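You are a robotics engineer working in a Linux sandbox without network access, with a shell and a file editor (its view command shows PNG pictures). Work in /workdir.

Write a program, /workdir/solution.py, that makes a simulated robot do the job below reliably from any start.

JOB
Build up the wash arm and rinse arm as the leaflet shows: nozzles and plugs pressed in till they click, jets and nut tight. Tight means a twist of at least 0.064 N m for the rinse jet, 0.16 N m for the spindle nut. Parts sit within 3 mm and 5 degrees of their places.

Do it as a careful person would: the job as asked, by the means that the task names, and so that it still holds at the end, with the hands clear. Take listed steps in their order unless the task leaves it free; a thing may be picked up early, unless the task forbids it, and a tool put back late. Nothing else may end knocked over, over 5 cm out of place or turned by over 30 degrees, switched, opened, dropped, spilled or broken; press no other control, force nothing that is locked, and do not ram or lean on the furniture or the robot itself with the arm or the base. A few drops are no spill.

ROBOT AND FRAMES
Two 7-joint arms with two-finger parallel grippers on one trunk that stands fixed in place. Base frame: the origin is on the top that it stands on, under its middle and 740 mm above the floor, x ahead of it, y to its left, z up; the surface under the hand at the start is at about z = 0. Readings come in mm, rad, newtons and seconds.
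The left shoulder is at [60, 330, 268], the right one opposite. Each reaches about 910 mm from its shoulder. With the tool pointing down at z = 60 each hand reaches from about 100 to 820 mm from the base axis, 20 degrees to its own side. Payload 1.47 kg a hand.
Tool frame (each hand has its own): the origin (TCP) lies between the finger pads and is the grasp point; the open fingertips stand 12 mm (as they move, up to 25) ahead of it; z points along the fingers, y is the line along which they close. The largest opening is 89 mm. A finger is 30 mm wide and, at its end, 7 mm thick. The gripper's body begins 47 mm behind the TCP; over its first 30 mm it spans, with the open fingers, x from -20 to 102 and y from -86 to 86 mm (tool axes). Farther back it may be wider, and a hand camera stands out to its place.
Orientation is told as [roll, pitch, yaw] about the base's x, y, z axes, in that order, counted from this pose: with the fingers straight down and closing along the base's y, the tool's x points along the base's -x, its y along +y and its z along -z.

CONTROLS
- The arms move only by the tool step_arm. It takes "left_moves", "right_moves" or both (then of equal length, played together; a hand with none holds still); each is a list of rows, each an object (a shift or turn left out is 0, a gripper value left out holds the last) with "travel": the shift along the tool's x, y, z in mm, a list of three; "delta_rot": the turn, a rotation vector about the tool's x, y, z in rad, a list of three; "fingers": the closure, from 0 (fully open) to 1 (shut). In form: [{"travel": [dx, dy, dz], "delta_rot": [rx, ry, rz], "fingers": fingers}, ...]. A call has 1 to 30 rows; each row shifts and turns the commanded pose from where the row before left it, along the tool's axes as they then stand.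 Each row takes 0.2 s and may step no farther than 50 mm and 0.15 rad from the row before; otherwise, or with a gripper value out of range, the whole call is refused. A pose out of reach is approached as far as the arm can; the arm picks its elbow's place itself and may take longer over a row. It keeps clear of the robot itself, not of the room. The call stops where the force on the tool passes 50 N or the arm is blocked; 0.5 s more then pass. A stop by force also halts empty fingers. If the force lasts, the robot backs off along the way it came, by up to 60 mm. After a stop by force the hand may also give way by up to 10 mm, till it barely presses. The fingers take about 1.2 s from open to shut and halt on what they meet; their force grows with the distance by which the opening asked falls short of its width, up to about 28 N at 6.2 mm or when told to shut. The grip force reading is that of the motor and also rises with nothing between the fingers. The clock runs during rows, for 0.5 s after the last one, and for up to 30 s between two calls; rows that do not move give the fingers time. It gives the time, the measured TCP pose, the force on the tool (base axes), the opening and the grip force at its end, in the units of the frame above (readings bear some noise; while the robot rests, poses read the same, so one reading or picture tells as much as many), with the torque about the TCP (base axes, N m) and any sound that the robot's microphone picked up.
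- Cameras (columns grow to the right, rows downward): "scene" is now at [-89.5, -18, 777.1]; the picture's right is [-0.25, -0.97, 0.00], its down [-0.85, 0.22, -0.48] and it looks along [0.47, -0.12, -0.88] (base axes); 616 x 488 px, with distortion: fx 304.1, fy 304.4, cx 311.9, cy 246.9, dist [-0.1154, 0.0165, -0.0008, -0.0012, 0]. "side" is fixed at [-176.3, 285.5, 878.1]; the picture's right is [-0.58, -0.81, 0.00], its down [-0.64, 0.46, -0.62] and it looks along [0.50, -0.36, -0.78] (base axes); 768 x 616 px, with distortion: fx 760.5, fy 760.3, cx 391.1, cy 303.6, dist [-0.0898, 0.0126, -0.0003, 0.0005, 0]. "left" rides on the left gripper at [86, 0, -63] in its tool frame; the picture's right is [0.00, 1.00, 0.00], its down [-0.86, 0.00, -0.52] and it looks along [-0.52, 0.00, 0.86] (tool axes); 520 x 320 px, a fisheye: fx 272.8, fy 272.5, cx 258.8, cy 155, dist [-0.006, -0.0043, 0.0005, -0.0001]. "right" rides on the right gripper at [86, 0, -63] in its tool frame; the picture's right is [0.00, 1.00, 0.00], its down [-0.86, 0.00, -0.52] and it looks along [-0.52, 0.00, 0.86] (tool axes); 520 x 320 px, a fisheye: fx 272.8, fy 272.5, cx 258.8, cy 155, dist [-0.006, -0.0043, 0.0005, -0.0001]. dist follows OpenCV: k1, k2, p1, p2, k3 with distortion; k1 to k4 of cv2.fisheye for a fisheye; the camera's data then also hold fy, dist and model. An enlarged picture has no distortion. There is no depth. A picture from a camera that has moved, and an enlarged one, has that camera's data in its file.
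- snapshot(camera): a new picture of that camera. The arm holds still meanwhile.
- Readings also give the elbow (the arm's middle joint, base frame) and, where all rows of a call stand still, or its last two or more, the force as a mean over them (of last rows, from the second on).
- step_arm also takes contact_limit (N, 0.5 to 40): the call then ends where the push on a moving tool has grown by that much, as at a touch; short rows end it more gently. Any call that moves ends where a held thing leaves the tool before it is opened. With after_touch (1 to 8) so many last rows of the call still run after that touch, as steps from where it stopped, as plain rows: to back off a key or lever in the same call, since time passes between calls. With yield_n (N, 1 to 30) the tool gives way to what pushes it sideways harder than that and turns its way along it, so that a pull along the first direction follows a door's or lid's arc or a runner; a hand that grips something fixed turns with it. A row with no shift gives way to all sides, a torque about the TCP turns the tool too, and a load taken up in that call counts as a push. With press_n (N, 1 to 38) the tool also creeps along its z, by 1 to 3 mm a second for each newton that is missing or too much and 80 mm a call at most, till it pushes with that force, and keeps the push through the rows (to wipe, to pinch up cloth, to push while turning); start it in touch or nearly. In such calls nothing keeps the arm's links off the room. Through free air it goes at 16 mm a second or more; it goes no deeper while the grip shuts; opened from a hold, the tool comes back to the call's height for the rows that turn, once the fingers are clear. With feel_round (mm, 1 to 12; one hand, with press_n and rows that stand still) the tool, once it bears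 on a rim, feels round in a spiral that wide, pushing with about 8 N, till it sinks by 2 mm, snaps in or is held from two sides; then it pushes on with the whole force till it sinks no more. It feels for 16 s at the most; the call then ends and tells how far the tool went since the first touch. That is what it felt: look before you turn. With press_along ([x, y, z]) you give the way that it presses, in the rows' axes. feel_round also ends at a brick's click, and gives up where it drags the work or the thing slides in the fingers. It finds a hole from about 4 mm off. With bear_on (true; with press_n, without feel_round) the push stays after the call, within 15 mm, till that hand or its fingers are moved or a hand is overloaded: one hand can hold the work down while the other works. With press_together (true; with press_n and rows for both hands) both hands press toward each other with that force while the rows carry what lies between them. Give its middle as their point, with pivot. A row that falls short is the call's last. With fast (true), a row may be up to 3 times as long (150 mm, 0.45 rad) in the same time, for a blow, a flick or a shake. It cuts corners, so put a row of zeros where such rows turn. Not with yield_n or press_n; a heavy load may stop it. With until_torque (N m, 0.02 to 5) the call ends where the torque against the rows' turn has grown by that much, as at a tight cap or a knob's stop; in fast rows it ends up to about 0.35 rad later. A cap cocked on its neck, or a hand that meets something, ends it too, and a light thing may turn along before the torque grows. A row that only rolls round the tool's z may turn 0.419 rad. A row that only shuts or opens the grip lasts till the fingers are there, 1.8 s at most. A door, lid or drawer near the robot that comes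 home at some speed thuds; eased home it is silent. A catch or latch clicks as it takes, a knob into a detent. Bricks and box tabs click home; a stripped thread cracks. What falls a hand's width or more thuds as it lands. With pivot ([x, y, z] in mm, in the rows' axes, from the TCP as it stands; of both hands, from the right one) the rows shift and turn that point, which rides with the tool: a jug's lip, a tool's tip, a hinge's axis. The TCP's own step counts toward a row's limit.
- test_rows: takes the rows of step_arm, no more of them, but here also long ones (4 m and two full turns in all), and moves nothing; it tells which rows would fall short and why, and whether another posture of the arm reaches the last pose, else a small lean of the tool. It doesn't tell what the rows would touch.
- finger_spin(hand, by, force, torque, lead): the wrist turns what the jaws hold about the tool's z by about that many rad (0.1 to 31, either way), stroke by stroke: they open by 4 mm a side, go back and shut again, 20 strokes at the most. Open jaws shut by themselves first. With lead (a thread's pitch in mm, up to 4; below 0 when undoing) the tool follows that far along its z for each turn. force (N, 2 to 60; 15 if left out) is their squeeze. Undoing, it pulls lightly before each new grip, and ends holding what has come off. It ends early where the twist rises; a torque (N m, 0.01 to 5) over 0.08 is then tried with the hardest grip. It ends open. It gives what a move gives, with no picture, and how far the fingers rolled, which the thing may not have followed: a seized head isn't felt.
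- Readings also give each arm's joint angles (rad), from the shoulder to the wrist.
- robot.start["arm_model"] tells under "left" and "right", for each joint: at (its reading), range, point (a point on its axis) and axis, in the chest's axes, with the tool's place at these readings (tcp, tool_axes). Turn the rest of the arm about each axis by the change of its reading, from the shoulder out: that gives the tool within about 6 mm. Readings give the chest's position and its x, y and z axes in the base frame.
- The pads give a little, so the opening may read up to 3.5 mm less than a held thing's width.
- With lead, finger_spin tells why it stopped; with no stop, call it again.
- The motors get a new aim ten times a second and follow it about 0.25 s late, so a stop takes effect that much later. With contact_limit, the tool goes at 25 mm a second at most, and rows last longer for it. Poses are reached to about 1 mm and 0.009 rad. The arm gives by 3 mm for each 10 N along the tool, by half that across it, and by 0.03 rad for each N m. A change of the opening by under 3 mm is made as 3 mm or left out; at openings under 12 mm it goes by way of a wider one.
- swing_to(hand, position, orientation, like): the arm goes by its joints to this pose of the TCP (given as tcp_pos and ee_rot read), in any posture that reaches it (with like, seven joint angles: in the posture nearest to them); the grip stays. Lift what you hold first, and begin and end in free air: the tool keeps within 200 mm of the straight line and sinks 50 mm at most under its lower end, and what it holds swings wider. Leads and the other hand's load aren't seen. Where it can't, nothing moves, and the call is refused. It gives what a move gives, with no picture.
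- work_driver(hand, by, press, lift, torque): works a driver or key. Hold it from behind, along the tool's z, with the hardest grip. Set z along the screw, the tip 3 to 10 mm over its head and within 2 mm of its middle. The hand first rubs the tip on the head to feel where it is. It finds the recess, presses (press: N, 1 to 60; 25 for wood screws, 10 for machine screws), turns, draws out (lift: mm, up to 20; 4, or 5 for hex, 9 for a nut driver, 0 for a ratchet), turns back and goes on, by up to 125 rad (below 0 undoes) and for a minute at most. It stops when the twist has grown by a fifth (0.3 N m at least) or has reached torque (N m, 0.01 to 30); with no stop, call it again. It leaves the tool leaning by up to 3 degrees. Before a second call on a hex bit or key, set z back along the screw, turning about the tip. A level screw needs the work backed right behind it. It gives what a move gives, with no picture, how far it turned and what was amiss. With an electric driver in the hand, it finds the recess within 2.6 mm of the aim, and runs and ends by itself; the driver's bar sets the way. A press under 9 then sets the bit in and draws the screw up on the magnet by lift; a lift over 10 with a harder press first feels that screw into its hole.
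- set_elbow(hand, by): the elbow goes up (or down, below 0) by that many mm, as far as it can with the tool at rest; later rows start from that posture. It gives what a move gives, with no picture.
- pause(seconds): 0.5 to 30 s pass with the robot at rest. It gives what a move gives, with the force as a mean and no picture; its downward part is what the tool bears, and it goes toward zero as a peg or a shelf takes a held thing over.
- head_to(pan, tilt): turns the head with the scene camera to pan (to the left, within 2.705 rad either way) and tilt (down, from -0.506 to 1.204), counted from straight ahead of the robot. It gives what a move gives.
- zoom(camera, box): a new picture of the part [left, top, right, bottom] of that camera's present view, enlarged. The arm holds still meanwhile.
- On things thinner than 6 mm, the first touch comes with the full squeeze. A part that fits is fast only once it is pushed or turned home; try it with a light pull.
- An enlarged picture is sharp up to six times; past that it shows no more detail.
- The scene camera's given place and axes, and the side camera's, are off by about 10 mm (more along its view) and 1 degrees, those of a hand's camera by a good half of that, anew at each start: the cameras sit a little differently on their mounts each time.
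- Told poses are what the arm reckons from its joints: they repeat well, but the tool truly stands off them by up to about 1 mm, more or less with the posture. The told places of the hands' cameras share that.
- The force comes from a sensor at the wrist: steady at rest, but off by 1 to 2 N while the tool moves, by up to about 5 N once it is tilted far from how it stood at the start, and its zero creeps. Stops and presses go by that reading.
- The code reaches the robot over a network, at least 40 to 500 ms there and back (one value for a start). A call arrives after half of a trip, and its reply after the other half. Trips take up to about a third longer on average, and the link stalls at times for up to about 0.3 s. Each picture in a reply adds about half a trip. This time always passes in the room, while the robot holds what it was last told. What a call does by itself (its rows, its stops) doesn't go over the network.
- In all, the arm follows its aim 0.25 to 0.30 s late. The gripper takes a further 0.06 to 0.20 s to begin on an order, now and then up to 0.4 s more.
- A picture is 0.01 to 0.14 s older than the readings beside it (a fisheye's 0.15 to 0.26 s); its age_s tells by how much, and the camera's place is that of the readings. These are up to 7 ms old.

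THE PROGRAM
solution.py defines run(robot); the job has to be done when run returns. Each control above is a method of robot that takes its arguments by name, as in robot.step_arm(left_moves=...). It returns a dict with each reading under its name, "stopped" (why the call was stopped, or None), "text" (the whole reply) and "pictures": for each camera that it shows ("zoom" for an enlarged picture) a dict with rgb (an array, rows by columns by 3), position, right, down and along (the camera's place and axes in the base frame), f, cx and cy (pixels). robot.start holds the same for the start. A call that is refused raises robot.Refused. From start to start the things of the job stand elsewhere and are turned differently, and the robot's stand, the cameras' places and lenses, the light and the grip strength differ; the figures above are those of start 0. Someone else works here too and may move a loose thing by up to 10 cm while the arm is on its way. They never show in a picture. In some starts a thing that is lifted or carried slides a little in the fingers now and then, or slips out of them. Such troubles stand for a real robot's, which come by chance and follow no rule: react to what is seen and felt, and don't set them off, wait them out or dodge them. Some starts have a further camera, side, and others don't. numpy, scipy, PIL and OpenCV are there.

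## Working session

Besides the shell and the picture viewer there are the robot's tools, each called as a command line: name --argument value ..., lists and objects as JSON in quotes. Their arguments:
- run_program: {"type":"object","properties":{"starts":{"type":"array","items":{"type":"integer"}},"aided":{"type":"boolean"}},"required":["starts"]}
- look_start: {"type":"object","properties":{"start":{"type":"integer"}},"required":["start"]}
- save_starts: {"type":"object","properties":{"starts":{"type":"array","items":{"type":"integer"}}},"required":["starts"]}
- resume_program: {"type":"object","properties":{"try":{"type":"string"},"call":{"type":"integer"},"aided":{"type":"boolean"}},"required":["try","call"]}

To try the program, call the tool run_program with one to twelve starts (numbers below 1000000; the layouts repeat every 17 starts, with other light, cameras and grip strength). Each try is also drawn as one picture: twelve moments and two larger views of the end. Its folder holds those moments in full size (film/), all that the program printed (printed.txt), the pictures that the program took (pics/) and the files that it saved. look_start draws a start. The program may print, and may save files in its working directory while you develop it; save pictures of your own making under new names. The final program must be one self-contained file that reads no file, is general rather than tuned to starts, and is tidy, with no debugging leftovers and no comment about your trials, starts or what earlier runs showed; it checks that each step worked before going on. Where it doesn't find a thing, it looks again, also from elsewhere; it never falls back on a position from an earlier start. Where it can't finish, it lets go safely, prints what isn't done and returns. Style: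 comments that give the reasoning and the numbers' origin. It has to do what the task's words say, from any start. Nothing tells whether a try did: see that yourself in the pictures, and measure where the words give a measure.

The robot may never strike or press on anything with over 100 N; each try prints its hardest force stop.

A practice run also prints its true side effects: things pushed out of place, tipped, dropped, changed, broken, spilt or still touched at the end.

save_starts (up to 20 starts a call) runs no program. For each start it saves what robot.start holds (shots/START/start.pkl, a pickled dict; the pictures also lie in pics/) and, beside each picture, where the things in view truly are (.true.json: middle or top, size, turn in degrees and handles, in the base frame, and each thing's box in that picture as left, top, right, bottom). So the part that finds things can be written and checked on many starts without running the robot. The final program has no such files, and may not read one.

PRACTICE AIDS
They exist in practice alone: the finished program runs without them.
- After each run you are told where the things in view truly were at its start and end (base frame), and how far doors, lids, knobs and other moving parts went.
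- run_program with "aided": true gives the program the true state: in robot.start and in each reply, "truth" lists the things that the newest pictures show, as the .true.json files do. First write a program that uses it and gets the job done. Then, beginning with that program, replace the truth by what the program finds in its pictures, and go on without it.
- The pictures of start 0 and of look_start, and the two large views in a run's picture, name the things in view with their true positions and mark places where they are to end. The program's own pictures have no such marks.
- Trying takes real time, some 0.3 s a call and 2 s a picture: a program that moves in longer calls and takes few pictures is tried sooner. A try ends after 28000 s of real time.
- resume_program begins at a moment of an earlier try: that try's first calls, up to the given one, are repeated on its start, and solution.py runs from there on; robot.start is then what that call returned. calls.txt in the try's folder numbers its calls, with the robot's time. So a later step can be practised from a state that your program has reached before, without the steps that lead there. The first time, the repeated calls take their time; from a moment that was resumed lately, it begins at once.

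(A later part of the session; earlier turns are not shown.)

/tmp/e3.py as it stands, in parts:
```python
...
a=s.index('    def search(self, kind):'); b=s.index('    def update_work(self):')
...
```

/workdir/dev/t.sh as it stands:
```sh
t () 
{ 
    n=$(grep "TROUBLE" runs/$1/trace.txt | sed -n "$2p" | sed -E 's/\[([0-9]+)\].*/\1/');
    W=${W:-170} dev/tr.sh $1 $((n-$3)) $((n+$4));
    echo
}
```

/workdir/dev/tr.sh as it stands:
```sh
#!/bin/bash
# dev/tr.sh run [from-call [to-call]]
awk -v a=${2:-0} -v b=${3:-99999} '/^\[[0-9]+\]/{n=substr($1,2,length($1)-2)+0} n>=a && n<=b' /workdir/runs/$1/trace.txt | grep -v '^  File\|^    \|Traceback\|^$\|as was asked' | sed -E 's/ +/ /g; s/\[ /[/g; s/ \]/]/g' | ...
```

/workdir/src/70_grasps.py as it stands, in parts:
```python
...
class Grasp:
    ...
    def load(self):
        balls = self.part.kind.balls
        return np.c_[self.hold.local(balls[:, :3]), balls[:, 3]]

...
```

View /tmp/v.png

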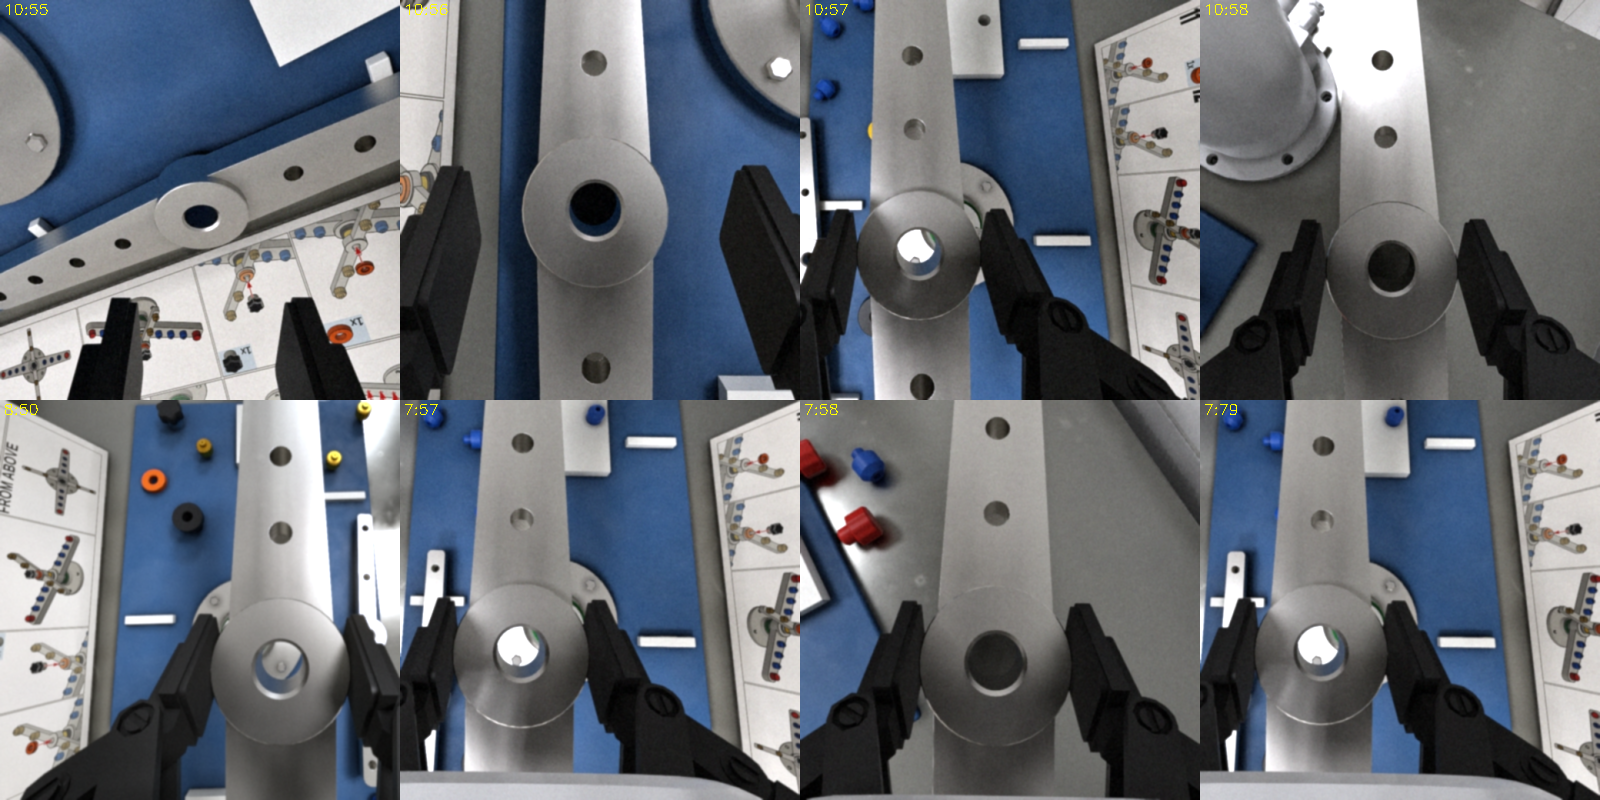

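```bash
cd /workdir && . dev/t.sh; echo ---- 3; W=190 t 031_start3 1 8 1; W=190 t 031_start3 2 14 1; W=190 t 031_start3 3 32 22; echo ---- 8;  W=190 t 031_start8 1 8 1; W=190 t 031_start8 2 50 1
```

```text
---- 3
[134] grip 44.5 46 27.3 [0.62 0.59 0.59]
[141] in hand [-0.62 0.27 -0.24] [-0. -0.26 -0.] 0.91 w 44.5 pic 35
[141] TROUBLE thrust washer Trouble('the thrust washer has slid in the fingers') None
[142] put down at [274.64 104.73 12.]

[563] refit rinse[180.6 114.8 15.5] t3 a68 s0.63 by [0.49 -0.29 -0.01] [0.02 -0. -0.12] 0.63 pic 97
[567] touched False False -0.27 [0.41 -0.48 -0.31]
[569] grip 42.5 42 27.5 [-0.77 0.22 -0.53]
[570] TROUBLE rinse arm Dropped('stopped in row 5 (left hand): the held thing left the tool; the commanded pose is now the measured one') None

[658] refit jet[454.1 -195.5 22.] t0 a10 s0.73 by [0.28 0.05 -0.] [-0.03 0.01 -0.12] 0.81 pic 117
[661] touched False False -0.29 [0.45 -0.4 -0.29]
[663] grip 20.9 21 27.9 [0.01 0.26 -0.27]
[665] take left rinse[369.2 -0.4 116.] t0 a0 s0.83 lean 0.0 (0, 0, 19.4) spot [-135. 0. 18.5] 39.4 1.45
[671] refit rinse[369.2 -0.4 116.] t0 a0 s0.83 by [-0.59 0.12 -0.15] [0.01 -0.09 -0.61] 0.75 pic 118
[675] touched False False -0.53 [-0.22 -0.59 -0.54]
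[677] grip 19.3 19.4 27.6 [-0.56 0.54 -0.43]
[677] swivel [-0.01 0.09 0.61]
[680] in hand [-0.61 -0.17 -0.66] [-0. 0.65 0.] 0.51 w 20.3 pic 119
[680] slid? [0.22 -0.18 -2.03] [-0. -0.33 0.] 0.54
[680] refit rinse[368.6 -0.2 115.8] t0 a-0 s0.83 by [-0.16 1.12 -0.] [-0. 0. 0.29] 0.78 pic 119
[682] lower 39.8 -> 12.6 False [0.27 0.27 12.95] [-0.15 0.11 0.09]
[683] lower 12.9 -> 0 True [-0.03 -0.03 3.25] [-0.35 -0.19 0.69]
[684] bear 4.7 [438.5 0.4 154.3] [0.28 0.18 4.78] 0.2 [0.14 0.33 0.91]
[685] bear 5 [438.4 0.3 154.3] [-0.05 -0.1 5.03] 0.3 [-0.27 -0.89 2.49]
[686] bear 5 [438.4 0.3 154.4] [-0.17 -0.15 5.05] 0.2 [-0.33 -0.67 3.13]
[688] bear 4 [438. -0.4 152.2] [0.02 -0.29 3.09] -0.1 [2.17 -0.19 2.04]
[689] TROUBLE rinse jet at +70 mm Trouble('stopped in row 2 (left hand): the force on the tool passed its limit at 50 N (the readings are from after the stop); the commanded pose is now the 
[690] pull [3.5 3.46 -7.11] True
[705] refit manifold[369.2 -0.4 0.] t0 a0 s0.77? by [-1.17 0.46 0.] [-0.04 0.02 0.02] 0.86 pic -1
[705] swing rinse[368.6 -0.2 115.8] t0 a-0 s0.83 -0.1550347174588614 0.7304962774093886
[705] swing wash[369.3 -0.4 69.3] t0 a90 s0.83 0.7290356494495022 0.8924855489665474
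[705] survey manifold[369.2 -0.4 0.] t0 a0 s0.77? [top[378.3 -391.8 4.] t0 a0 s0.94?, jet[262.7 -378.3 11.] t180 a180 s0.90?, jet[409. -405.5 11.] t180 a-180 s0.88?, nut[486.7 -300.6 14.3] t
[706] in recovery: NoWay('neither hand has a view of this place')

---- 8
[484] touched False False 0.81 [-0.42 -0.09 -0.59]
[486] grip 28.1 28 28.0 [-0.31 0.06 0.12]
[491] in hand [-1.67 -0.01 -0.54] [-0.01 2.25 -0.] 0.99 w 28.1 pic 78
[491] TROUBLE spacer sleeve Trouble('the spacer sleeve has slid in the fingers') None
[492] put down at [440.19 -120.09 16.]

[908] refit wash[369.5 -0.3 69.3] t0 a90 s0.86 by [4.34 -1.39 -0.12] [-0.22 0.45 -0.58] 0.58 pic 137
[910] touched False False -0.13 [-0.51 0.41 -0.13]
[912] grip 36.0 35.7 28.1 [0.54 0.71 0.11]
[912] swivel [0.23 -0.44 -1.2]
[924] refit manifold[373. -0.1 -0.] t0 a-2 s0.62 by [-3.67 -0.58 -0.] [-0.07 -0. 0.13] 0.82 pic -1
[924] swing rinse[374.3 -0.1 115.6] t0 a-2 s0.75 -0.4781745565428744 0.7746001771894305
[924] swing wash[373.9 -1.7 69.2] t0 a88 s0.86 1.7953619301759056 0.8785973327213475
[924] survey manifold[373. -0.1 -0.] t0 a-2 s0.62 [nozzle[365.5 394.2 10.4] t90 a57 s0.91?, nozzle[267.5 384. 10.4] t90 a33 s0.90?, nozzle[324. 332.3 18.4] t90 a-50 s0.86?, nozzle[416.6 367.
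[924] take right wash[373.9 -1.7 69.2] t0 a90 s0.86 lean 0.0 (0, 0, 35.7) spot [-178. 0. 18.04] 55.7 3.4
[927] refit wash[373.9 -1.7 69.2] t0 a90 s0.86 by [1.44 -0.09 -0.03] [-0.72 0.1 -1.94] 0.75 pic 144
[931] touched False False 0.3 [0.04 -0.44 0.4]
[933] grip 36.0 35.7 28.1 [0.9 0.45 0.31]
[933] swivel [0.71 -0.11 0.15]
[945] refit manifold[373. -0.1 -0.] t0 a-2 s0.62 by [-3.62 -0.61 -0.] [-0.08 -0.01 0.13] 0.8 pic -1
[945] swing rinse[374.3 -0.1 115.6] t0 a-2 s0.75 0.02159980167830889 0.7842381208524558
[945] swing wash[375.3 -1.8 69.1] t0 a88 s0.86 2.45688212790897 0.8700096113432851
[945] survey manifold[373. -0.1 -0.] t0 a-2 s0.62 [nozzle[365.5 394.2 10.4] t90 a57 s0.91?, nozzle[267.5 384. 10.4] t90 a33 s0.90?, nozzle[416.6 367.6 10.4] t90 a124 s0.86?, nozzle[324. 332.
[945] take right wash[375.3 -1.8 69.1] t0 a91 s0.86 lean 0.0 (0, 0, 35.7) spot [-178. 0. 18.04] 55.7 3.41
[948] refit wash[375.3 -1.8 69.1] t0 a91 s0.86 by [1.65 0.93 0.45] [-0.31 -0.21 -2.72] 0.84 pic 151
[950] touched False False -0.37 [0.17 -0.15 -0.37]
[952] grip 36.0 35.7 27.2 [0.67 0.46 0.19]
[952] swivel [0.31 0.21 0.27]
[955] TROUBLE None Trouble("the arms don't stay in line") None
```

```bash
cd /workdir && python3 - <<'EOF'
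import pickle,numpy as np
np.set_printoptions(precision=2,suppress=True,linewidth=200)
M=pickle.load(open('runs/031_start3/moves.pkl','rb'))
for m in M:
    if 683<=m[0]<=692:
        r=m[3]; a=m[2]
        print(m[0],m[1],{k:(len(v),v[0]) if k.endswith('moves') else v for k,v in a.items()} if m[0] in (687,689) else '')
        for h in ('left','right'): print('     ',h,np.array(r[h+'_tcp_pos']),np.array(r[h+'_ee_rot']),'F',np.array(r[h+'_contact_force']),'T',np.array(r[h+'_torque']),'q',np.array(r[h+'_joint angles']),r[h+'_gripper_width'])
print([m[4] for m in M if m[0]==689] , len([m for m in M if m[0]==689]))
EOF
grep -h -E "rolled|pull|spin |feel_round|after" runs/031_start{1,7,8}/trace.txt | cut -c1-200
```

```text
683 step_arm 
      left [233.4   0.4 132.7] [ 0.    0.   -0.01] F [-0.6  0.5 -0.2] T [-0.02 -0.06  0.05] q [ 0.72 -0.2   0.37  2.53  0.1   0.79 -2.14] 19.3
      right [438.4   0.6 154.4] [ 0.   -0.    2.38] F [-0.1  0.1 -0.1] T [-0.04 -0.01  0.  ] q [ 0.85  0.19 -0.14  2.03  0.04  0.92  1.45] 20.3
684 step_arm 
      left [233.5   0.3 132.9] [ 0.    0.   -0.01] F [-0.5  0.5  0.1] T [ 0.03 -0.02  0.03] q [ 0.72 -0.19  0.37  2.53  0.1   0.8  -2.14] 19.3
      right [438.5   0.4 154.3] [-0.   -0.    2.38] F [0.6 0.6 4. ] T [-0.08  0.1  -0.01] q [ 0.85  0.19 -0.14  2.03  0.04  0.92  1.45] 20.3
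685 step_arm 
      left [233.5   1.  133. ] [ 0.    0.   -0.01] F [-1.  -0.9  1.8] T [-0.05 -0.09 -0.12] q [ 0.72 -0.2   0.36  2.53  0.1   0.79 -2.14] 19.3
      right [438.4   0.3 154.3] [-0.   -0.    2.38] F [0.2 0.2 4.2] T [-0.1   0.06 -0.02] q [ 0.85  0.19 -0.14  2.03  0.04  0.92  1.45] 20.3
686 step_arm 
      left [233.5   0.9 132.9] [ 0.    0.   -0.01] F [-0.9 -0.5  2.4] T [-0.04 -0.1  -0.1 ] q [ 0.72 -0.2   0.36  2.53  0.1   0.79 -2.14] 19.3
      right [438.4   0.3 154.4] [-0.   -0.    2.38] F [0.1 0.2 4.4] T [-0.09  0.03  0.01] q [ 0.85  0.19 -0.14  2.03  0.04  0.92  1.45] 20.3
687 step_arm {'right_moves': (8, {'delta_rot': [0, 0, -0.25]})}
      left [233.5   0.5 132.6] [ 0.   -0.   -0.01] F [-1.3 -1.   1.9] T [-0.07 -0.17  0.02] q [ 0.72 -0.2   0.37  2.53  0.09  0.79 -2.13] 19.3
      right [438.2  -0.5 152.2] [-0.   0.  -1.9] F [0.2 0.  2.2] T [-0.1   0.04 -0.17] q [ 0.65  0.19  0.07  2.04 -0.01  0.92 -0.51] 20.9
688 step_arm 
      left [233.3   0.1 132.6] [ 0. -0. -0.] F [1.9 0.8 1.9] T [-0.04 -0.19  0.09] q [ 0.72 -0.19  0.37  2.53  0.09  0.79 -2.13] 19.3
      right [438.   -0.4 152.2] [ 0.   0.  -1.9] F [0.2 0.1 2.3] T [-0.08  0.03 -0.02] q [ 0.65  0.19  0.07  2.04 -0.01  0.92 -0.52] 20.9
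690 step_arm 
      left [233.    0.2 132.2] [ 0.   -0.   -0.01] F [-1.   1.7 -0.7] T [ 0.07 -0.21 -0.06] q [ 0.72 -0.19  0.37  2.53  0.09  0.79 -2.13] 19.3
      right [438.2   0.1 151.6] [ 0.01  0.   -1.9 ] F [ 4.   3.9 -8. ] T [-0.05 -0.39  0.02] q [ 0.66  0.19  0.07  2.04 -0.02  0.91 -0.51] 20.3
691 step_arm 
      left [233.    0.1 132.6] [ 0.   -0.   -0.01] F [-1.6  0.8 -0.2] T [ 0.01 -0.25  0.04] q [ 0.72 -0.19  0.37  2.53  0.09  0.8  -2.13] 19.3
      right [438.3   0.1 151.6] [ 0.   0.  -1.9] F [ 1.1  1.4 -3.5] T [-0.05 -0.11 -0.01] q [ 0.65  0.19  0.07  2.04 -0.02  0.91 -0.51] 20.3
692 step_arm 
      left [233.1  -0.  132.4] [ 0.    0.   -0.01] F [-1.2  0.2 -0.7] T [-0.01 -0.04  0.01] q [ 0.72 -0.19  0.37  2.53  0.1   0.79 -2.13] 19.3
      right [438.4   0.2 151.7] [ 0.   0.  -1.9] F [-0.1  0.5 -0.7] T [-0.09 -0.02  0.  ] q [ 0.65  0.19  0.07  2.04 -0.02  0.91 -0.51] 33.1
[] 0
[719]    rolled [390.4  50.5 150.3] [1.62 3.03 1.73] [ 0.73  0.2   0.13  2.02 -0.03  0.92  2.66]
[720]    pull [ 3.16  4.81 -4.  ] True
[722]    STOP finger_spin the twist at the wrist rose to the torque asked for
[722]    spin 14.835 7 [-0.31  1.04 -3.75] to go 0.6192733304369176
[773]   feel_round ['the right tool went since the first touch: [-0.8, -1.3, -5.6]']
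[773]    after [-1.85  1.34 -0.08] [-0.3   0.38  7.12]
[776]    rolled [184.8  50.2 153.1] [-0.64  3.12  5.22] [ 0.38 -0.21  0.86  2.42  0.21  0.85  2.47]
[781]    pull [ 1.28 -0.5  -5.79] True
[783]    STOP finger_spin the twist at the wrist rose to the torque asked for
[783]    spin 14.015 8 [-1.05  3.84  3.72] to go -11.084312156804002
[862]    rolled [320.5  51.3 177.9] [0.28 5.58 0.57] [ 0.48  0.03  0.49  2.16 -0.02  0.94  2.71]
[863]    pull [ 3.67  7.51 -6.88] True
[865]    spin 15.708 6 [-0.53 -0.77  2.21] to go 26.515041996297857
[866]    spin 15.708 6 [-0.53 -0.27 -0.79] to go 26.515041996297857
[867]    STOP finger_spin the twist at the wrist rose to the torque asked for
[867]    spin 3.019 5 [-0.63 -0.17 -1.29] to go 26.515041996297857
[890]    rolled [389.9   0.1 152.9] [3.15 0.73 2.83] [ 1.01  0.09 -0.23  2.16  0.02  0.9   2.42]
[892]    pull [-2.54  0.39 -3.41] True
[894]    STOP finger_spin the twist at the wrist rose to the torque asked for
[894]    spin 14.975 7 [-0.1  -0.82 -0.78] to go 1.4918665880187456
[957]   feel_round ['the right tool went since the first touch: [-0.9, -1.7, -3.5]', 'stopped in row 2 (right hand): it sank and bears again, or is held from two sides; the commanded pose is now the m
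[957]    after [-1.16  0.76  2.59] [-1.39  0.31  6.86]
[966]    rolled [183.1  -2.  146.3] [-0.12  1.73  3.81] [ 0.11 -0.6   1.07  2.56  0.62  0.99  1.49]
[968]    pull [ 0.16  1.09 -3.42] True
[970]    STOP finger_spin the twist at the wrist rose to the torque asked for
[970]    spin 10.28 6 [-1.16  1.16 -5.61] to go 2.349454084349386
[1041]   feel_round ['the right tool went since the first touch: [-3.8, 0.0, -4.5]', 'stopped in row 2 (right hand): it sank and bears again, or is held from two sides; the commanded pose is now the m
[1041]    after [-2.88  0.02  7.31] [-0.24 -1.14  7.94]
[1046]    rolled [318.7   1.1 179.6] [1.68 2.69 1.41] [ 0.22 -0.13  0.67  2.3   0.1   0.95  2.58]
[1047]    pull [ 3.89  5.44 -5.11] True
[1049]    spin 16.406 6 [-1.38 -0.68  3.41] to go 26.042546461197862
[1050]    spin 15.882 6 [-1.98 -0.58 -0.19] to go 26.042546461197862
[1051]    STOP finger_spin the twist at the wrist rose to the torque asked for
[1051]    spin 2.182 4 [-1.78 -0.88  0.01] to go 26.042546461197862
[734]    rolled [438.6   0.2 153. ] [-2.72  0.07  3.64] [ 0.65  0.19  0.07  2.03 -0.01  0.93  1.24]
[736]    pull [-0.14 -1.87 -4.56] True
[738]    STOP finger_spin the twist at the wrist rose to the torque asked for
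[738]    spin 15.499 8 [-0.42  0.49 -1.05] to go 3.662327830213796
[804]    rolled [234.6   4.8 153.8] [-0.5   1.02  4.1 ] [ 0.28 -0.29  0.79  2.48  0.26  0.89  1.4 ]
[809]    pull [-1.12 -0.21 -2.72] True
[811]    STOP finger_spin the twist at the wrist rose to the torque asked for
[811]    spin 15.394 8 [-1.43  0.86  1.22] to go 7.999395880924975
[882]   feel_round ['the right tool went since the first touch: [-4.5, -0.8, -4.4]', 'stopped in row 2 (right hand): it sank and bears again, or is held from two sides; the commanded pose is now the m
[882]    after [-3.69 -0.29  8.01] [-0.2  -0.05  7.53]
[887]    rolled [369.7   1.1 180.4] [1.26 2.64 3.18] [ 0.42 -0.01  0.4   2.2   0.01  0.93  2.59]
[889]    pull [ -0.59   2.87 -10.13] True
[891]    spin 15.708 6 [-3.29 -0.09  4.21] to go 26.515041996297857
[892]    spin 15.708 6 [-2.19  0.31  0.21] to go 26.515041996297857
[893]    STOP finger_spin the twist at the wrist rose to the torque asked for
[893]    spin 3.142 4 [-2.89  0.81 -0.49] to go 26.515041996297857
```

```bash
cd /workdir && for s in 8 7 1; do echo == $s; grep -h -E "refit manifold|=====" runs/031_start$s/trace.txt | sed -E 's/ +/ /g; s/\[ /[/g; s/ \]/]/g; s/ real.*//' | cut -c1-120 | head -34; done
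```

```text
== 8
[71] refit manifold[369.4 -0.2 0.] t0 a1 s0.81 by [1.5 -0.04 -0.] [-0.07 0.14 -3.03] 0.62 pic 25
[71] ===== seal ring t 90
[95] refit manifold[370.9 -0.2 -0.] t0 a-2 s0.62 by [-0.45 -1.16 0.] [0. 0. 0.] 1.0 pic 30
[111] ===== thrust washer t 167
[134] refit manifold[370.4 -1.4 -0.] t0 a-2 s0.62 by [-1.6 2.12 0.] [-0. -0. 0.53] 0.86 pic 35
[151] ===== wash arm t 234
[238] refit manifold[368.9 0.7 -0.] t0 a-2 s0.62 by [1.76 -1.45 0.] [-0. -0. 0.03] 0.71 pic 50
[254] ===== bearing bush t 390
[275] refit manifold[370.6 -0.7 -0.] t0 a-2 s0.62 by [-0.2 -0.43 0.] [-0.02 0.01 -0.09] 0.77 pic 55
[297] ===== wash nozzle at +140 mm t 456
[397] ===== end plug at -180 mm t 612
[474] ===== spacer sleeve t 732
[510] refit manifold[370.4 -1.2 -0.] t0 a-2 s0.62? by [-1.68 0.76 -0.] [-0.06 -0.06 0.16] 0.77 pic -1
[519] refit manifold[370.4 -1.2 -0.] t0 a-2 s0.62 by [-1.69 0.72 -0.] [-0.07 -0.06 0.16] 0.77 pic -1
[537] refit manifold[370.4 -1.2 -0.] t0 a-2 s0.62 by [-0.83 1.92 0.] [-0.01 -0. 0.] 0.76 pic 96
[557] ===== rinse arm t 849
[581] refit manifold[369.6 0.8 -0.] t0 a-2 s0.62 by [-1.19 -0.61 -0.] [-0. -0.01 0.32] 0.75 pic 101
[598] ===== rinse jet at +70 mm t 916
[744] ===== rinse jet at -135 mm t 1208
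[817] ===== top washer t 1385
[832] refit manifold[368.4 0.2 -0.] t0 a-2 s0.62 by [4.07 -1.74 -0.] [-0. -0. -0.01] 0.92 pic 125
[852] ===== spindle nut t 1438
[872] refit manifold[372.5 -1.6 -0.] t0 a-2 s0.62 by [0.53 1.47 -0.] [-0. -0. 0.] 0.97 pic 130
[904] refit manifold[373. -0.1 -0.] t0 a-2 s0.62 by [-3.65 -0.55 -0.] [-0.07 -0.01 0.13] 0.8 pic -1
[924] refit manifold[373. -0.1 -0.] t0 a-2 s0.62 by [-3.67 -0.58 -0.] [-0.07 -0. 0.13] 0.82 pic -1
[945] refit manifold[373. -0.1 -0.] t0 a-2 s0.62 by [-3.62 -0.61 -0.] [-0.08 -0.01 0.13] 0.8 pic -1
[965] refit manifold[373. -0.1 -0.] t0 a-2 s0.62 by [-3.66 -0.59 -0.] [-0.07 -0. 0.12] 0.8 pic -1
[971] refit manifold[373. -0.1 -0.] t0 a-2 s0.62 by [-3.65 -0.6 -0.] [-0.07 -0. 0.12] 0.8 pic -1
== 7
[76] refit manifold[319.4 -8. -0.] t0 a0 s0.60 by [0.83 8.73 -0.01] [0. -0.19 0.17] 0.8 pic 25
[76] ===== seal ring t 109
[107] refit manifold[320.2 0.8 -0.] t0 a0 s0.80 by [0.49 -1.25 -0.] [0. -0. 0.] 0.98 pic 30
[126] ===== thrust washer t 207
[149] refit manifold[320.7 -0.5 -0.] t0 a0 s0.80 by [-0.62 0.53 -0.] [-0. -0. -0.35] 0.92 pic 35
[166] ===== wash arm t 278
[312] refit manifold[320.1 0.1 -0.] t0 a-0 s0.80? by [-0.39 -7.61 0.] [0.34 0.1 0.13] 0.61 pic -1
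[322] refit manifold[320.1 0.1 -0.] t0 a-0 s0.80 by [-0.42 -7.14 -0.] [0.38 0.11 0.15] 0.61 pic -1
[363] refit manifold[320.1 0.1 -0.] t0 a-0 s0.80 by [0.25 0.13 0.] [0. -0. -0.09] 0.72 pic 79
[381] ===== bearing bush t 636
[403] refit manifold[320.3 0.2 -0.] t0 a-0 s0.80 by [-0.18 0.69 0.] [0.01 -0.02 0.02] 0.93 pic 84
[463] refit manifold[320.1 0.9 -0.] t0 a-0 s0.80? by [-0.4 -8.52 -0.02] [-0.18 -0.19 -0.4] 0.61 pic -1
[472] refit manifold[320.1 0.9 -0.] t0 a-0 s0.80 by [-0.38 -8.59 -0.02] [-0.2 -0.2 -0.39] 0.6 pic -1
[498] refit manifold[320.1 0.9 -0.] t0 a-0 s0.80 by [-0.59 -0.68 0.] [-0. 0. -0.12] 0.9 pic 102
[516] ===== wash nozzle at +140 mm t 863
[577] ===== end plug at -180 mm t 964
[680] ===== spacer sleeve t 1136
[696] refit manifold[319.6 0.2 -0.] t0 a-0 s0.80 by [-0.15 0.45 0.] [-0. 0.03 0.01] 0.64 pic 122
[715] ===== rinse arm t 1195
[731] refit manifold[319.4 0.6 -0.] t0 a-0 s0.80? by [0.39 -8.35 0.01] [-0.4 -0.34 0.25] 0.62 pic -1
[740] refit manifold[319.4 0.6 -0.] t0 a-0 s0.80 by [0.24 -8.54 -0.02] [-0.22 -0.19 -0.36] 0.63 pic -1
[765] refit manifold[319.4 0.6 -0.] t0 a-0 s0.80? by [0.39 -8.39 0.01] [-0.41 -0.35 0.25] 0.62 pic -1
[774] refit manifold[319.4 0.6 -0.] t0 a-0 s0.80 by [0.4 -8.41 0.01] [-0.42 -0.35 0.25] 0.62 pic -1
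[802] refit manifold[319.4 0.6 -0.] t0 a-0 s0.80? by [0.24 -8.51 -0.02] [-0.22 -0.19 -0.36] 0.62 pic -1
[811] refit manifold[319.4 0.6 -0.] t0 a-0 s0.80 by [0.24 -8.51 -0.02] [-0.23 -0.19 -0.36] 0.62 pic -1
[838] refit manifold[319.4 0.6 -0.] t0 a-0 s0.80 by [1.09 0.23 -0.] [0.01 0.01 0.04] 0.78 pic 175
[855] ===== rinse jet at +70 mm t 1402
[900] ===== rinse jet at -135 mm t 1552
[976] ===== top washer t 1729
[998] refit manifold[320.5 0.9 -0.] t0 a-0 s0.80 by [0. 0. 0.] [0. 0. 0.] 0.0 pic 188
[1014] ===== spindle nut t 1787
[1033] refit manifold[320.5 0.9 -0.] t0 a-0 s0.80 by [0. 0. 0.] [0. 0. 0.] 0.0 pic 193
[1062] refit manifold[320.5 0.9 -0.] t0 a-0 s0.80 by [-1.56 -8.64 0.] [0.18 0. 0.22] 0.64 pic -1
[1081] refit manifold[320.5 0.9 -0.] t0 a-0 s0.80 by [-1.73 -8.8 -0.02] [-0.16 -0.21 -0.31] 0.65 pic -1
== 1
[75] refit manifold[320.2 50.5 0.] t0 a0 s0.79 by [0.55 -0.42 0.] [0.02 -0.09 0.37] 0.83 pic 25
[75] ===== seal ring t 100
[104] refit manifold[320.7 50.1 0.] t0 a1 s0.83 by [1.45 0.06 -0.] [0. 0. -0.1] 0.97 pic 30
[123] ===== thrust washer t 193
[169] refit manifold[322.2 50.2 0.] t0 a1 s0.83 by [-2.52 0.12 -0.] [-0. -0. -0.39] 0.93 pic 35
[188] ===== wash arm t 292
[209] refit manifold[319.6 50.3 0.] t0 a0 s0.83? by [0.89 0.19 0.] [-0.09 -0.46 0.02] 0.87 pic -1
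[218] refit manifold[319.6 50.3 0.] t0 a0 s0.83 by [0.88 0.19 0.] [-0.1 -0.46 0.01] 0.88 pic -1
[320] refit manifold[319.6 50.3 0.] t0 a0 s0.83 by [1.67 0.86 0.] [0. 0. -0.25] 0.77 pic 67
[338] ===== bearing bush t 520
[362] refit manifold[321.3 51.2 0.] t0 a-0 s0.83 by [-0.78 0.16 0.] [0. 0. -0.] 0.91 pic 72
[389] ===== wash nozzle at +140 mm t 600
[445] ===== end plug at -180 mm t 681
[537] ===== spacer sleeve t 825
[552] refit manifold[320.5 51.3 0.] t0 a-0 s0.83 by [0.1 -0.11 -0.] [0.02 0.01 0.26] 0.83 pic 88
[567] ===== rinse arm t 874
[582] refit manifold[320.6 51.2 0.] t0 a0 s0.83 by [-0.93 -0.69 -0.] [0.05 -0.09 -0.01] 0.82 pic -1
[597] refit manifold[320.6 51.2 0.] t0 a0 s0.83? by [-0.93 -0.67 -0.] [0.04 -0.09 -0.03] 0.83 pic -1
[606] refit manifold[320.6 51.2 0.] t0 a0 s0.83 by [-0.92 -0.67 -0.] [0.05 -0.09 -0.01] 0.83 pic -1
[643] refit manifold[320.6 51.2 0.] t0 a0 s0.83 by [1.73 -1.88 -0.] [0. 0. -0.1] 0.9 pic 117
[670] ===== rinse jet at +70 mm t 1027
[728] ===== rinse jet at -135 mm t 1182
[789] ===== top washer t 1370
[811] refit manifold[322.4 49.3 0.] t0 a0 s0.83 by [0. 0. 0.] [0. 0. 0.] 0.0 pic 130
[831] ===== spindle nut t 1431
[851] refit manifold[322.4 49.3 0.] t0 a0 s0.83 by [-1.74 1.64 0.] [0. 0. 0.01] 1.0 pic 135
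[878] refit manifold[320.6 51. 0.] t0 a0 s0.83 by [-0.85 -0.72 -0.] [0. 0.03 -0.01] 0.83 pic -1
```

```bash
cd /workdir && W=150 dev/tr.sh 031_start7 940 972; echo; W=150 dev/tr.sh 031_start1 760 784; echo;  W=150 dev/tr.sh 031_start8 794 812; head -4 runs/031_start7/trace.txt | cut -c1-200; grep -h "^\[[0-9]*\] head" runs/03[01]_start*/trace.txt | cut -c1-150
```

```text
[945] in hand [-0.19 0.29 -0.2] [0.01 0.03 0.] 0.9 w 20.6 pic 184
[945] refit rinse[320.4 -0.1 115.9] t0 a-0 s0.77 by [-0.75 0.01 0.] [-0. 0.01 0.89] 0.83 pic 184
[947] lower 39.4 -> 12.6 False [0.24 -0.24 12.89] [-0.11 0.05 0.21]
[948] lower 12.9 -> 0 True [-0.06 0.06 9.49] [-0.21 0.05 0.11]
[949] bear 4.1 [184. -2.6 159.8] [0.92 0.46 2.99] 1.4 [-0.48 0.28 5.51]
[950] bear 5 [184.1 -2.7 160.] [0.02 0.72 5.27] 1.2 [-1.13 0.97 9.59]
[951] bear 5 [184.2 -2.3 159.9] [-0.26 -0.34 5.32] 1.2 [0.22 -0.11 10.64]
[952] bear 5 [184.3 -1.9 160.4] [-0.14 -0.16 5.75] 0.9 [-0.15 0.12 12.09]
[953] bear 0 [185.1 -1.7 161.4] [-1.21 0.07 2.7] 0.1 [-0.52 0.75 9.83]
[954] bear 0 [185.3 -0.7 162.5] [-0.19 -0.55 1.86] -0.3 [0.36 0.81 6.99]
[955] bear 0 [185.4 -0.8 163.8] [-0.41 0.09 0.43] -1.1 [-0.66 0.26 4.99]
[956] bear 0 [185.2 0.2 163.8] [-0.38 0.07 0.08] -0.9 [-0.07 -0.82 2.73]
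[957] STOP step_arm stopped in row 2 (right hand): it sank and bears again, or is held from two sides; the commanded pose is now t
[957] feel_round ['the right tool went since the first touch: [-0.9, -1.7, -3.5]', 'stopped in row 2 (right hand): it sank and bears again, or is held
[957] after [-1.16 0.76 2.59] [-1.39 0.31 6.86]
[959] bear 4 [183.7 -1.2 153.8] [1.46 0.18 4.13] 2.1 [-1.83 1.65 6.91]
[960] bear 4 [183.8 -1.5 152.1] [0.43 0.53 0.18] -3.2 [3.45 -1.21 2.08]
[961] bear 4 [183.4 -2.1 150.6] [1.86 0.68 1.37] -2.4 [0.72 -1.6 -0.19]
[962] bear 4 [183.3 -2.3 149.] [-0.21 0.6 1.41] -1.3 [1.86 -1.89 -1.37]
[963] bear 4 [183.4 -3.1 148.2] [-0.09 1.7 1.5] -0.7 [-0.25 -0.93 -1.77]
[964] bear 4 [182.8 -2.9 147.2] [1.6 1.12 2.37] -0.1 [0.97 -0.62 -0.74]
[965] bear 4 [182.8 -2.6 147.] [0.54 0.99 3.21] 0.0 [2.43 -0.57 0.06]
[966] rolled [183.1 -2. 146.3] [-0.12 1.73 3.81] [0.11 -0.6 1.07 2.56 0.62 0.99 1.49]
[967] bear 0 [183.5 -1.4 147.8] [-2.25 0.32 -0.56] 1.0 [1.9 0.13 -1.65]
[968] pull [0.16 1.09 -3.42] True
[970] STOP finger_spin the twist at the wrist rose to the torque asked for
[970] spin 10.28 6 [-1.16 1.16 -5.61] to go 2.349454084349386

[761] in hand [0.33 -0.15 0.11] [-0.01 -0.39 -0.] 0.93 w 20.8 pic 126
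[761] refit rinse[321.4 50.2 115.7] t0 a0 s0.63 by [-0.01 -0.95 0.] [-0. 0.01 0.99] 0.74 pic 126
[763] lower 39.9 -> 12.6 False [-0.05 0.04 12.52] [0.1 0.03 -0.46]
[764] lower 12.5 -> 0 True [-0.15 0.04 10.92] [-0.1 -0.17 -0.16]
[765] bear 4 [186.5 46.8 161.2] [-0.46 0.63 2.66] 0.9 [-0.87 0.26 4.89]
[766] bear 5 [186.4 47. 161.3] [0.64 0.24 5.13] 0.7 [-2.07 0.61 7.86]
[767] bear 5 [186.1 47. 161.2] [0.25 0.1 5.] 0.8 [1.1 0.44 8.48]
[768] bear 5 [186.4 47.2 161.5] [-0.73 -0.26 6.13] 0.5 [-0.61 -0.1 10.42]
[769] bear 0 [186.4 46.9 162.6] [-0.01 -0.15 1.73] -0.3 [0.21 0.05 6.26]
[770] bear 0 [186.2 48.1 162.6] [0.04 0.27 0.48] -0.8 [1.01 -0.08 4.36]
[771] bear 0 [186.4 48. 162.8] [0.01 0.48 0.41] -0.7 [0.17 0.11 2.87]
[772] bear 0 [186.4 48. 163.6] [0.16 0.16 -0.26] -0.4 [0.25 0.01 1.2]
[773] feel_round ['the right tool went since the first touch: [-0.8, -1.3, -5.6]']
[773] after [-1.85 1.34 -0.08] [-0.3 0.38 7.12]
[774] bear 4 [185.2 48.7 151.7] [0.73 0.48 7.18] 3.0 [-1.55 1.03 11.38]
[775] bear 4 [185.5 49.2 152.9] [-0.73 0.2 5.56] 2.2 [-0.61 1.4 13.42]
[776] rolled [184.8 50.2 153.1] [-0.64 3.12 5.22] [0.38 -0.21 0.86 2.42 0.21 0.85 2.47]
[777] bear 0 [185. 50.6 153.9] [0.21 1.4 2.3] 0.9 [-1.59 0.56 11.75]
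[778] bear 0 [185.3 51.4 155.5] [1.27 -0.25 1.27] 0.0 [-0.98 -0.51 10.11]
[779] bear 0 [185.3 51.6 155.8] [-2.11 -0.18 1.57] -0.1 [1.38 0.08 8.31]
[780] bear 0 [185. 52.1 156.3] [0.12 -0.41 0.11] -0.2 [-0.04 -0.11 7.01]
[781] pull [1.28 -0.5 -5.79] True
[783] STOP finger_spin the twist at the wrist rose to the torque asked for
[783] spin 14.015 8 [-1.05 3.84 3.72] to go -11.084312156804002

[795] lower 39.0 -> 12.6 False [-0.43 -0.94 12.52] [-0.08 -0.07 -0.2]
[797] lower 12.4 -> 0 True [-0.43 0.96 4.12] [0.02 -0.27 0.9]
[798] bear 4.9 [235.6 4.3 154.5] [1.06 0.74 2.94] 0.2 [-0.37 0.46 3.38]
[799] bear 5 [235.6 4.3 154.2] [-1.39 0.33 5.23] 0.4 [0.69 -0.38 5.57]
[800] bear 5 [235.6 4.4 154.2] [0.82 0.3 5.39] 0.4 [-1.15 0.69 6.23]
[801] bear 5 [235.6 4.3 154.3] [-0.44 0.22 4.42] 0.4 [0.98 -0.46 5.4]
[802] bear 4 [235.8 4.3 154.4] [-0.73 0.22 4.54] 0.3 [-0.32 -0.59 5.61]
[803] bear 4 [235.8 4.8 154.5] [1.2 -0.24 3.94] 0.2 [-0.9 0.65 6.34]
[804] rolled [234.6 4.8 153.8] [-0.5 1.02 4.1] [0.28 -0.29 0.79 2.48 0.26 0.89 1.4]
[805] bear 0 [234.6 5.4 154.6] [0.26 -0.35 -0.17] -0.2 [0.79 -0.19 2.98]
[806] bear 0 [234.9 5.5 154.7] [-2.47 -0.34 0.1] -0.3 [1.49 -0.14 2.76]
[807] bear 0 [234.5 5.5 154.2] [2.07 -0.25 0.9] 0.0 [-1.08 0.28 3.26]
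[808] bear 0 [234.9 5.4 154.6] [-1.76 -0.16 1.13] -0.2 [0.31 -0.09 2.47]
[809] pull [-1.12 -0.21 -2.72] True
[811] STOP finger_spin the twist at the wrist rose to the torque asked for
[811] spin 15.394 8 [-1.43 0.86 1.22] to go 7.999395880924975
[29] left [-5.94  0.89 -9.83  1.41 -0.23 -1.55 -2.25 10.1   1.87] 0.07670794051136673 6 [0.77 0.76 0.73]
[51] right [-1.91  2.95  2.93 -0.09  0.12 -0.15 -0.67  4.53  2.  ] 0.04428004759834181 6 [0.91 0.88 0.86]
[55] bench [320.23   0.09   0.  ] 0.0014317954681477563 -0.5932991078515215
[61] head [ 4.09 45.68 -6.44] [ 4.39 -0.03 -0.97] 0.48501226747516335 [0.9  0.85 0.81]
[64] head [9.45 7.08 7.53] [ 0.72 -0.01  2.1 ] 0.6643299781273763 [0.97 1.01 0.99]
[60] head [-4.7   6.53  7.74] [-1.66  0.59 -0.03] 0.7015728213756844 [0.91 0.88 0.8 ]
[60] head [-9.   13.09  2.74] [ 1.22  0.5  -0.04] 0.693756763865023 [1.   0.98 0.94]
[60] head [2.66 3.33 3.38] [0.66 0.59 1.87] 0.7100538553050181 [0.93 0.9  0.82]
[61] head [-2.86 22.24 -8.49] [1.42 0.51 1.92] 0.6897418031221236 [0.85 0.83 0.78]
[60] head [-0.29  2.51 14.38] [-0.06 -0.5   0.81] 0.6773782292757463 [0.95 0.92 0.83]
[58] head [ 1.68 12.13 13.17] [ 1.15 -0.33  0.18] 0.6848724951222808 [0.91 0.86 0.84]
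[60] head [-12.52   4.05  -8.62] [ 1.34  1.24 -0.26] 0.6836518904793908 [1.02 1.06 1.03]
[59] head [6.95 6.92 0.39] [ 0.08  0.08 -1.38] 0.6890276608941699 [0.95 0.93 0.88]
[60] head [-6.56 16.66  9.23] [1.06 2.14 0.98] 0.6895467260994816 [1.06 1.05 1.02]
[60] head [-4.4   6.14  7.81] [-1.7   0.56 -0.08] 0.701654797996934 [0.91 0.88 0.8 ]
[61] head [-5.92  9.71 -4.77] [ 0.42 -0.01  0.34] 0.7052637804786837 [0.91 0.92 0.87]
[60] head [-0.33  2.65 14.35] [-0.04 -0.5   0.83] 0.6777116385699656 [0.95 0.92 0.83]
[61] head [ 4.09 45.68 -6.44] [ 4.39 -0.03 -0.97] 0.48501226747516335 [0.9  0.85 0.81]
[59] head [ 6.77 18.49  2.5 ] [ 0.83 -0.43  0.79] 0.6976561896532304 [0.95 0.93 0.85]
```

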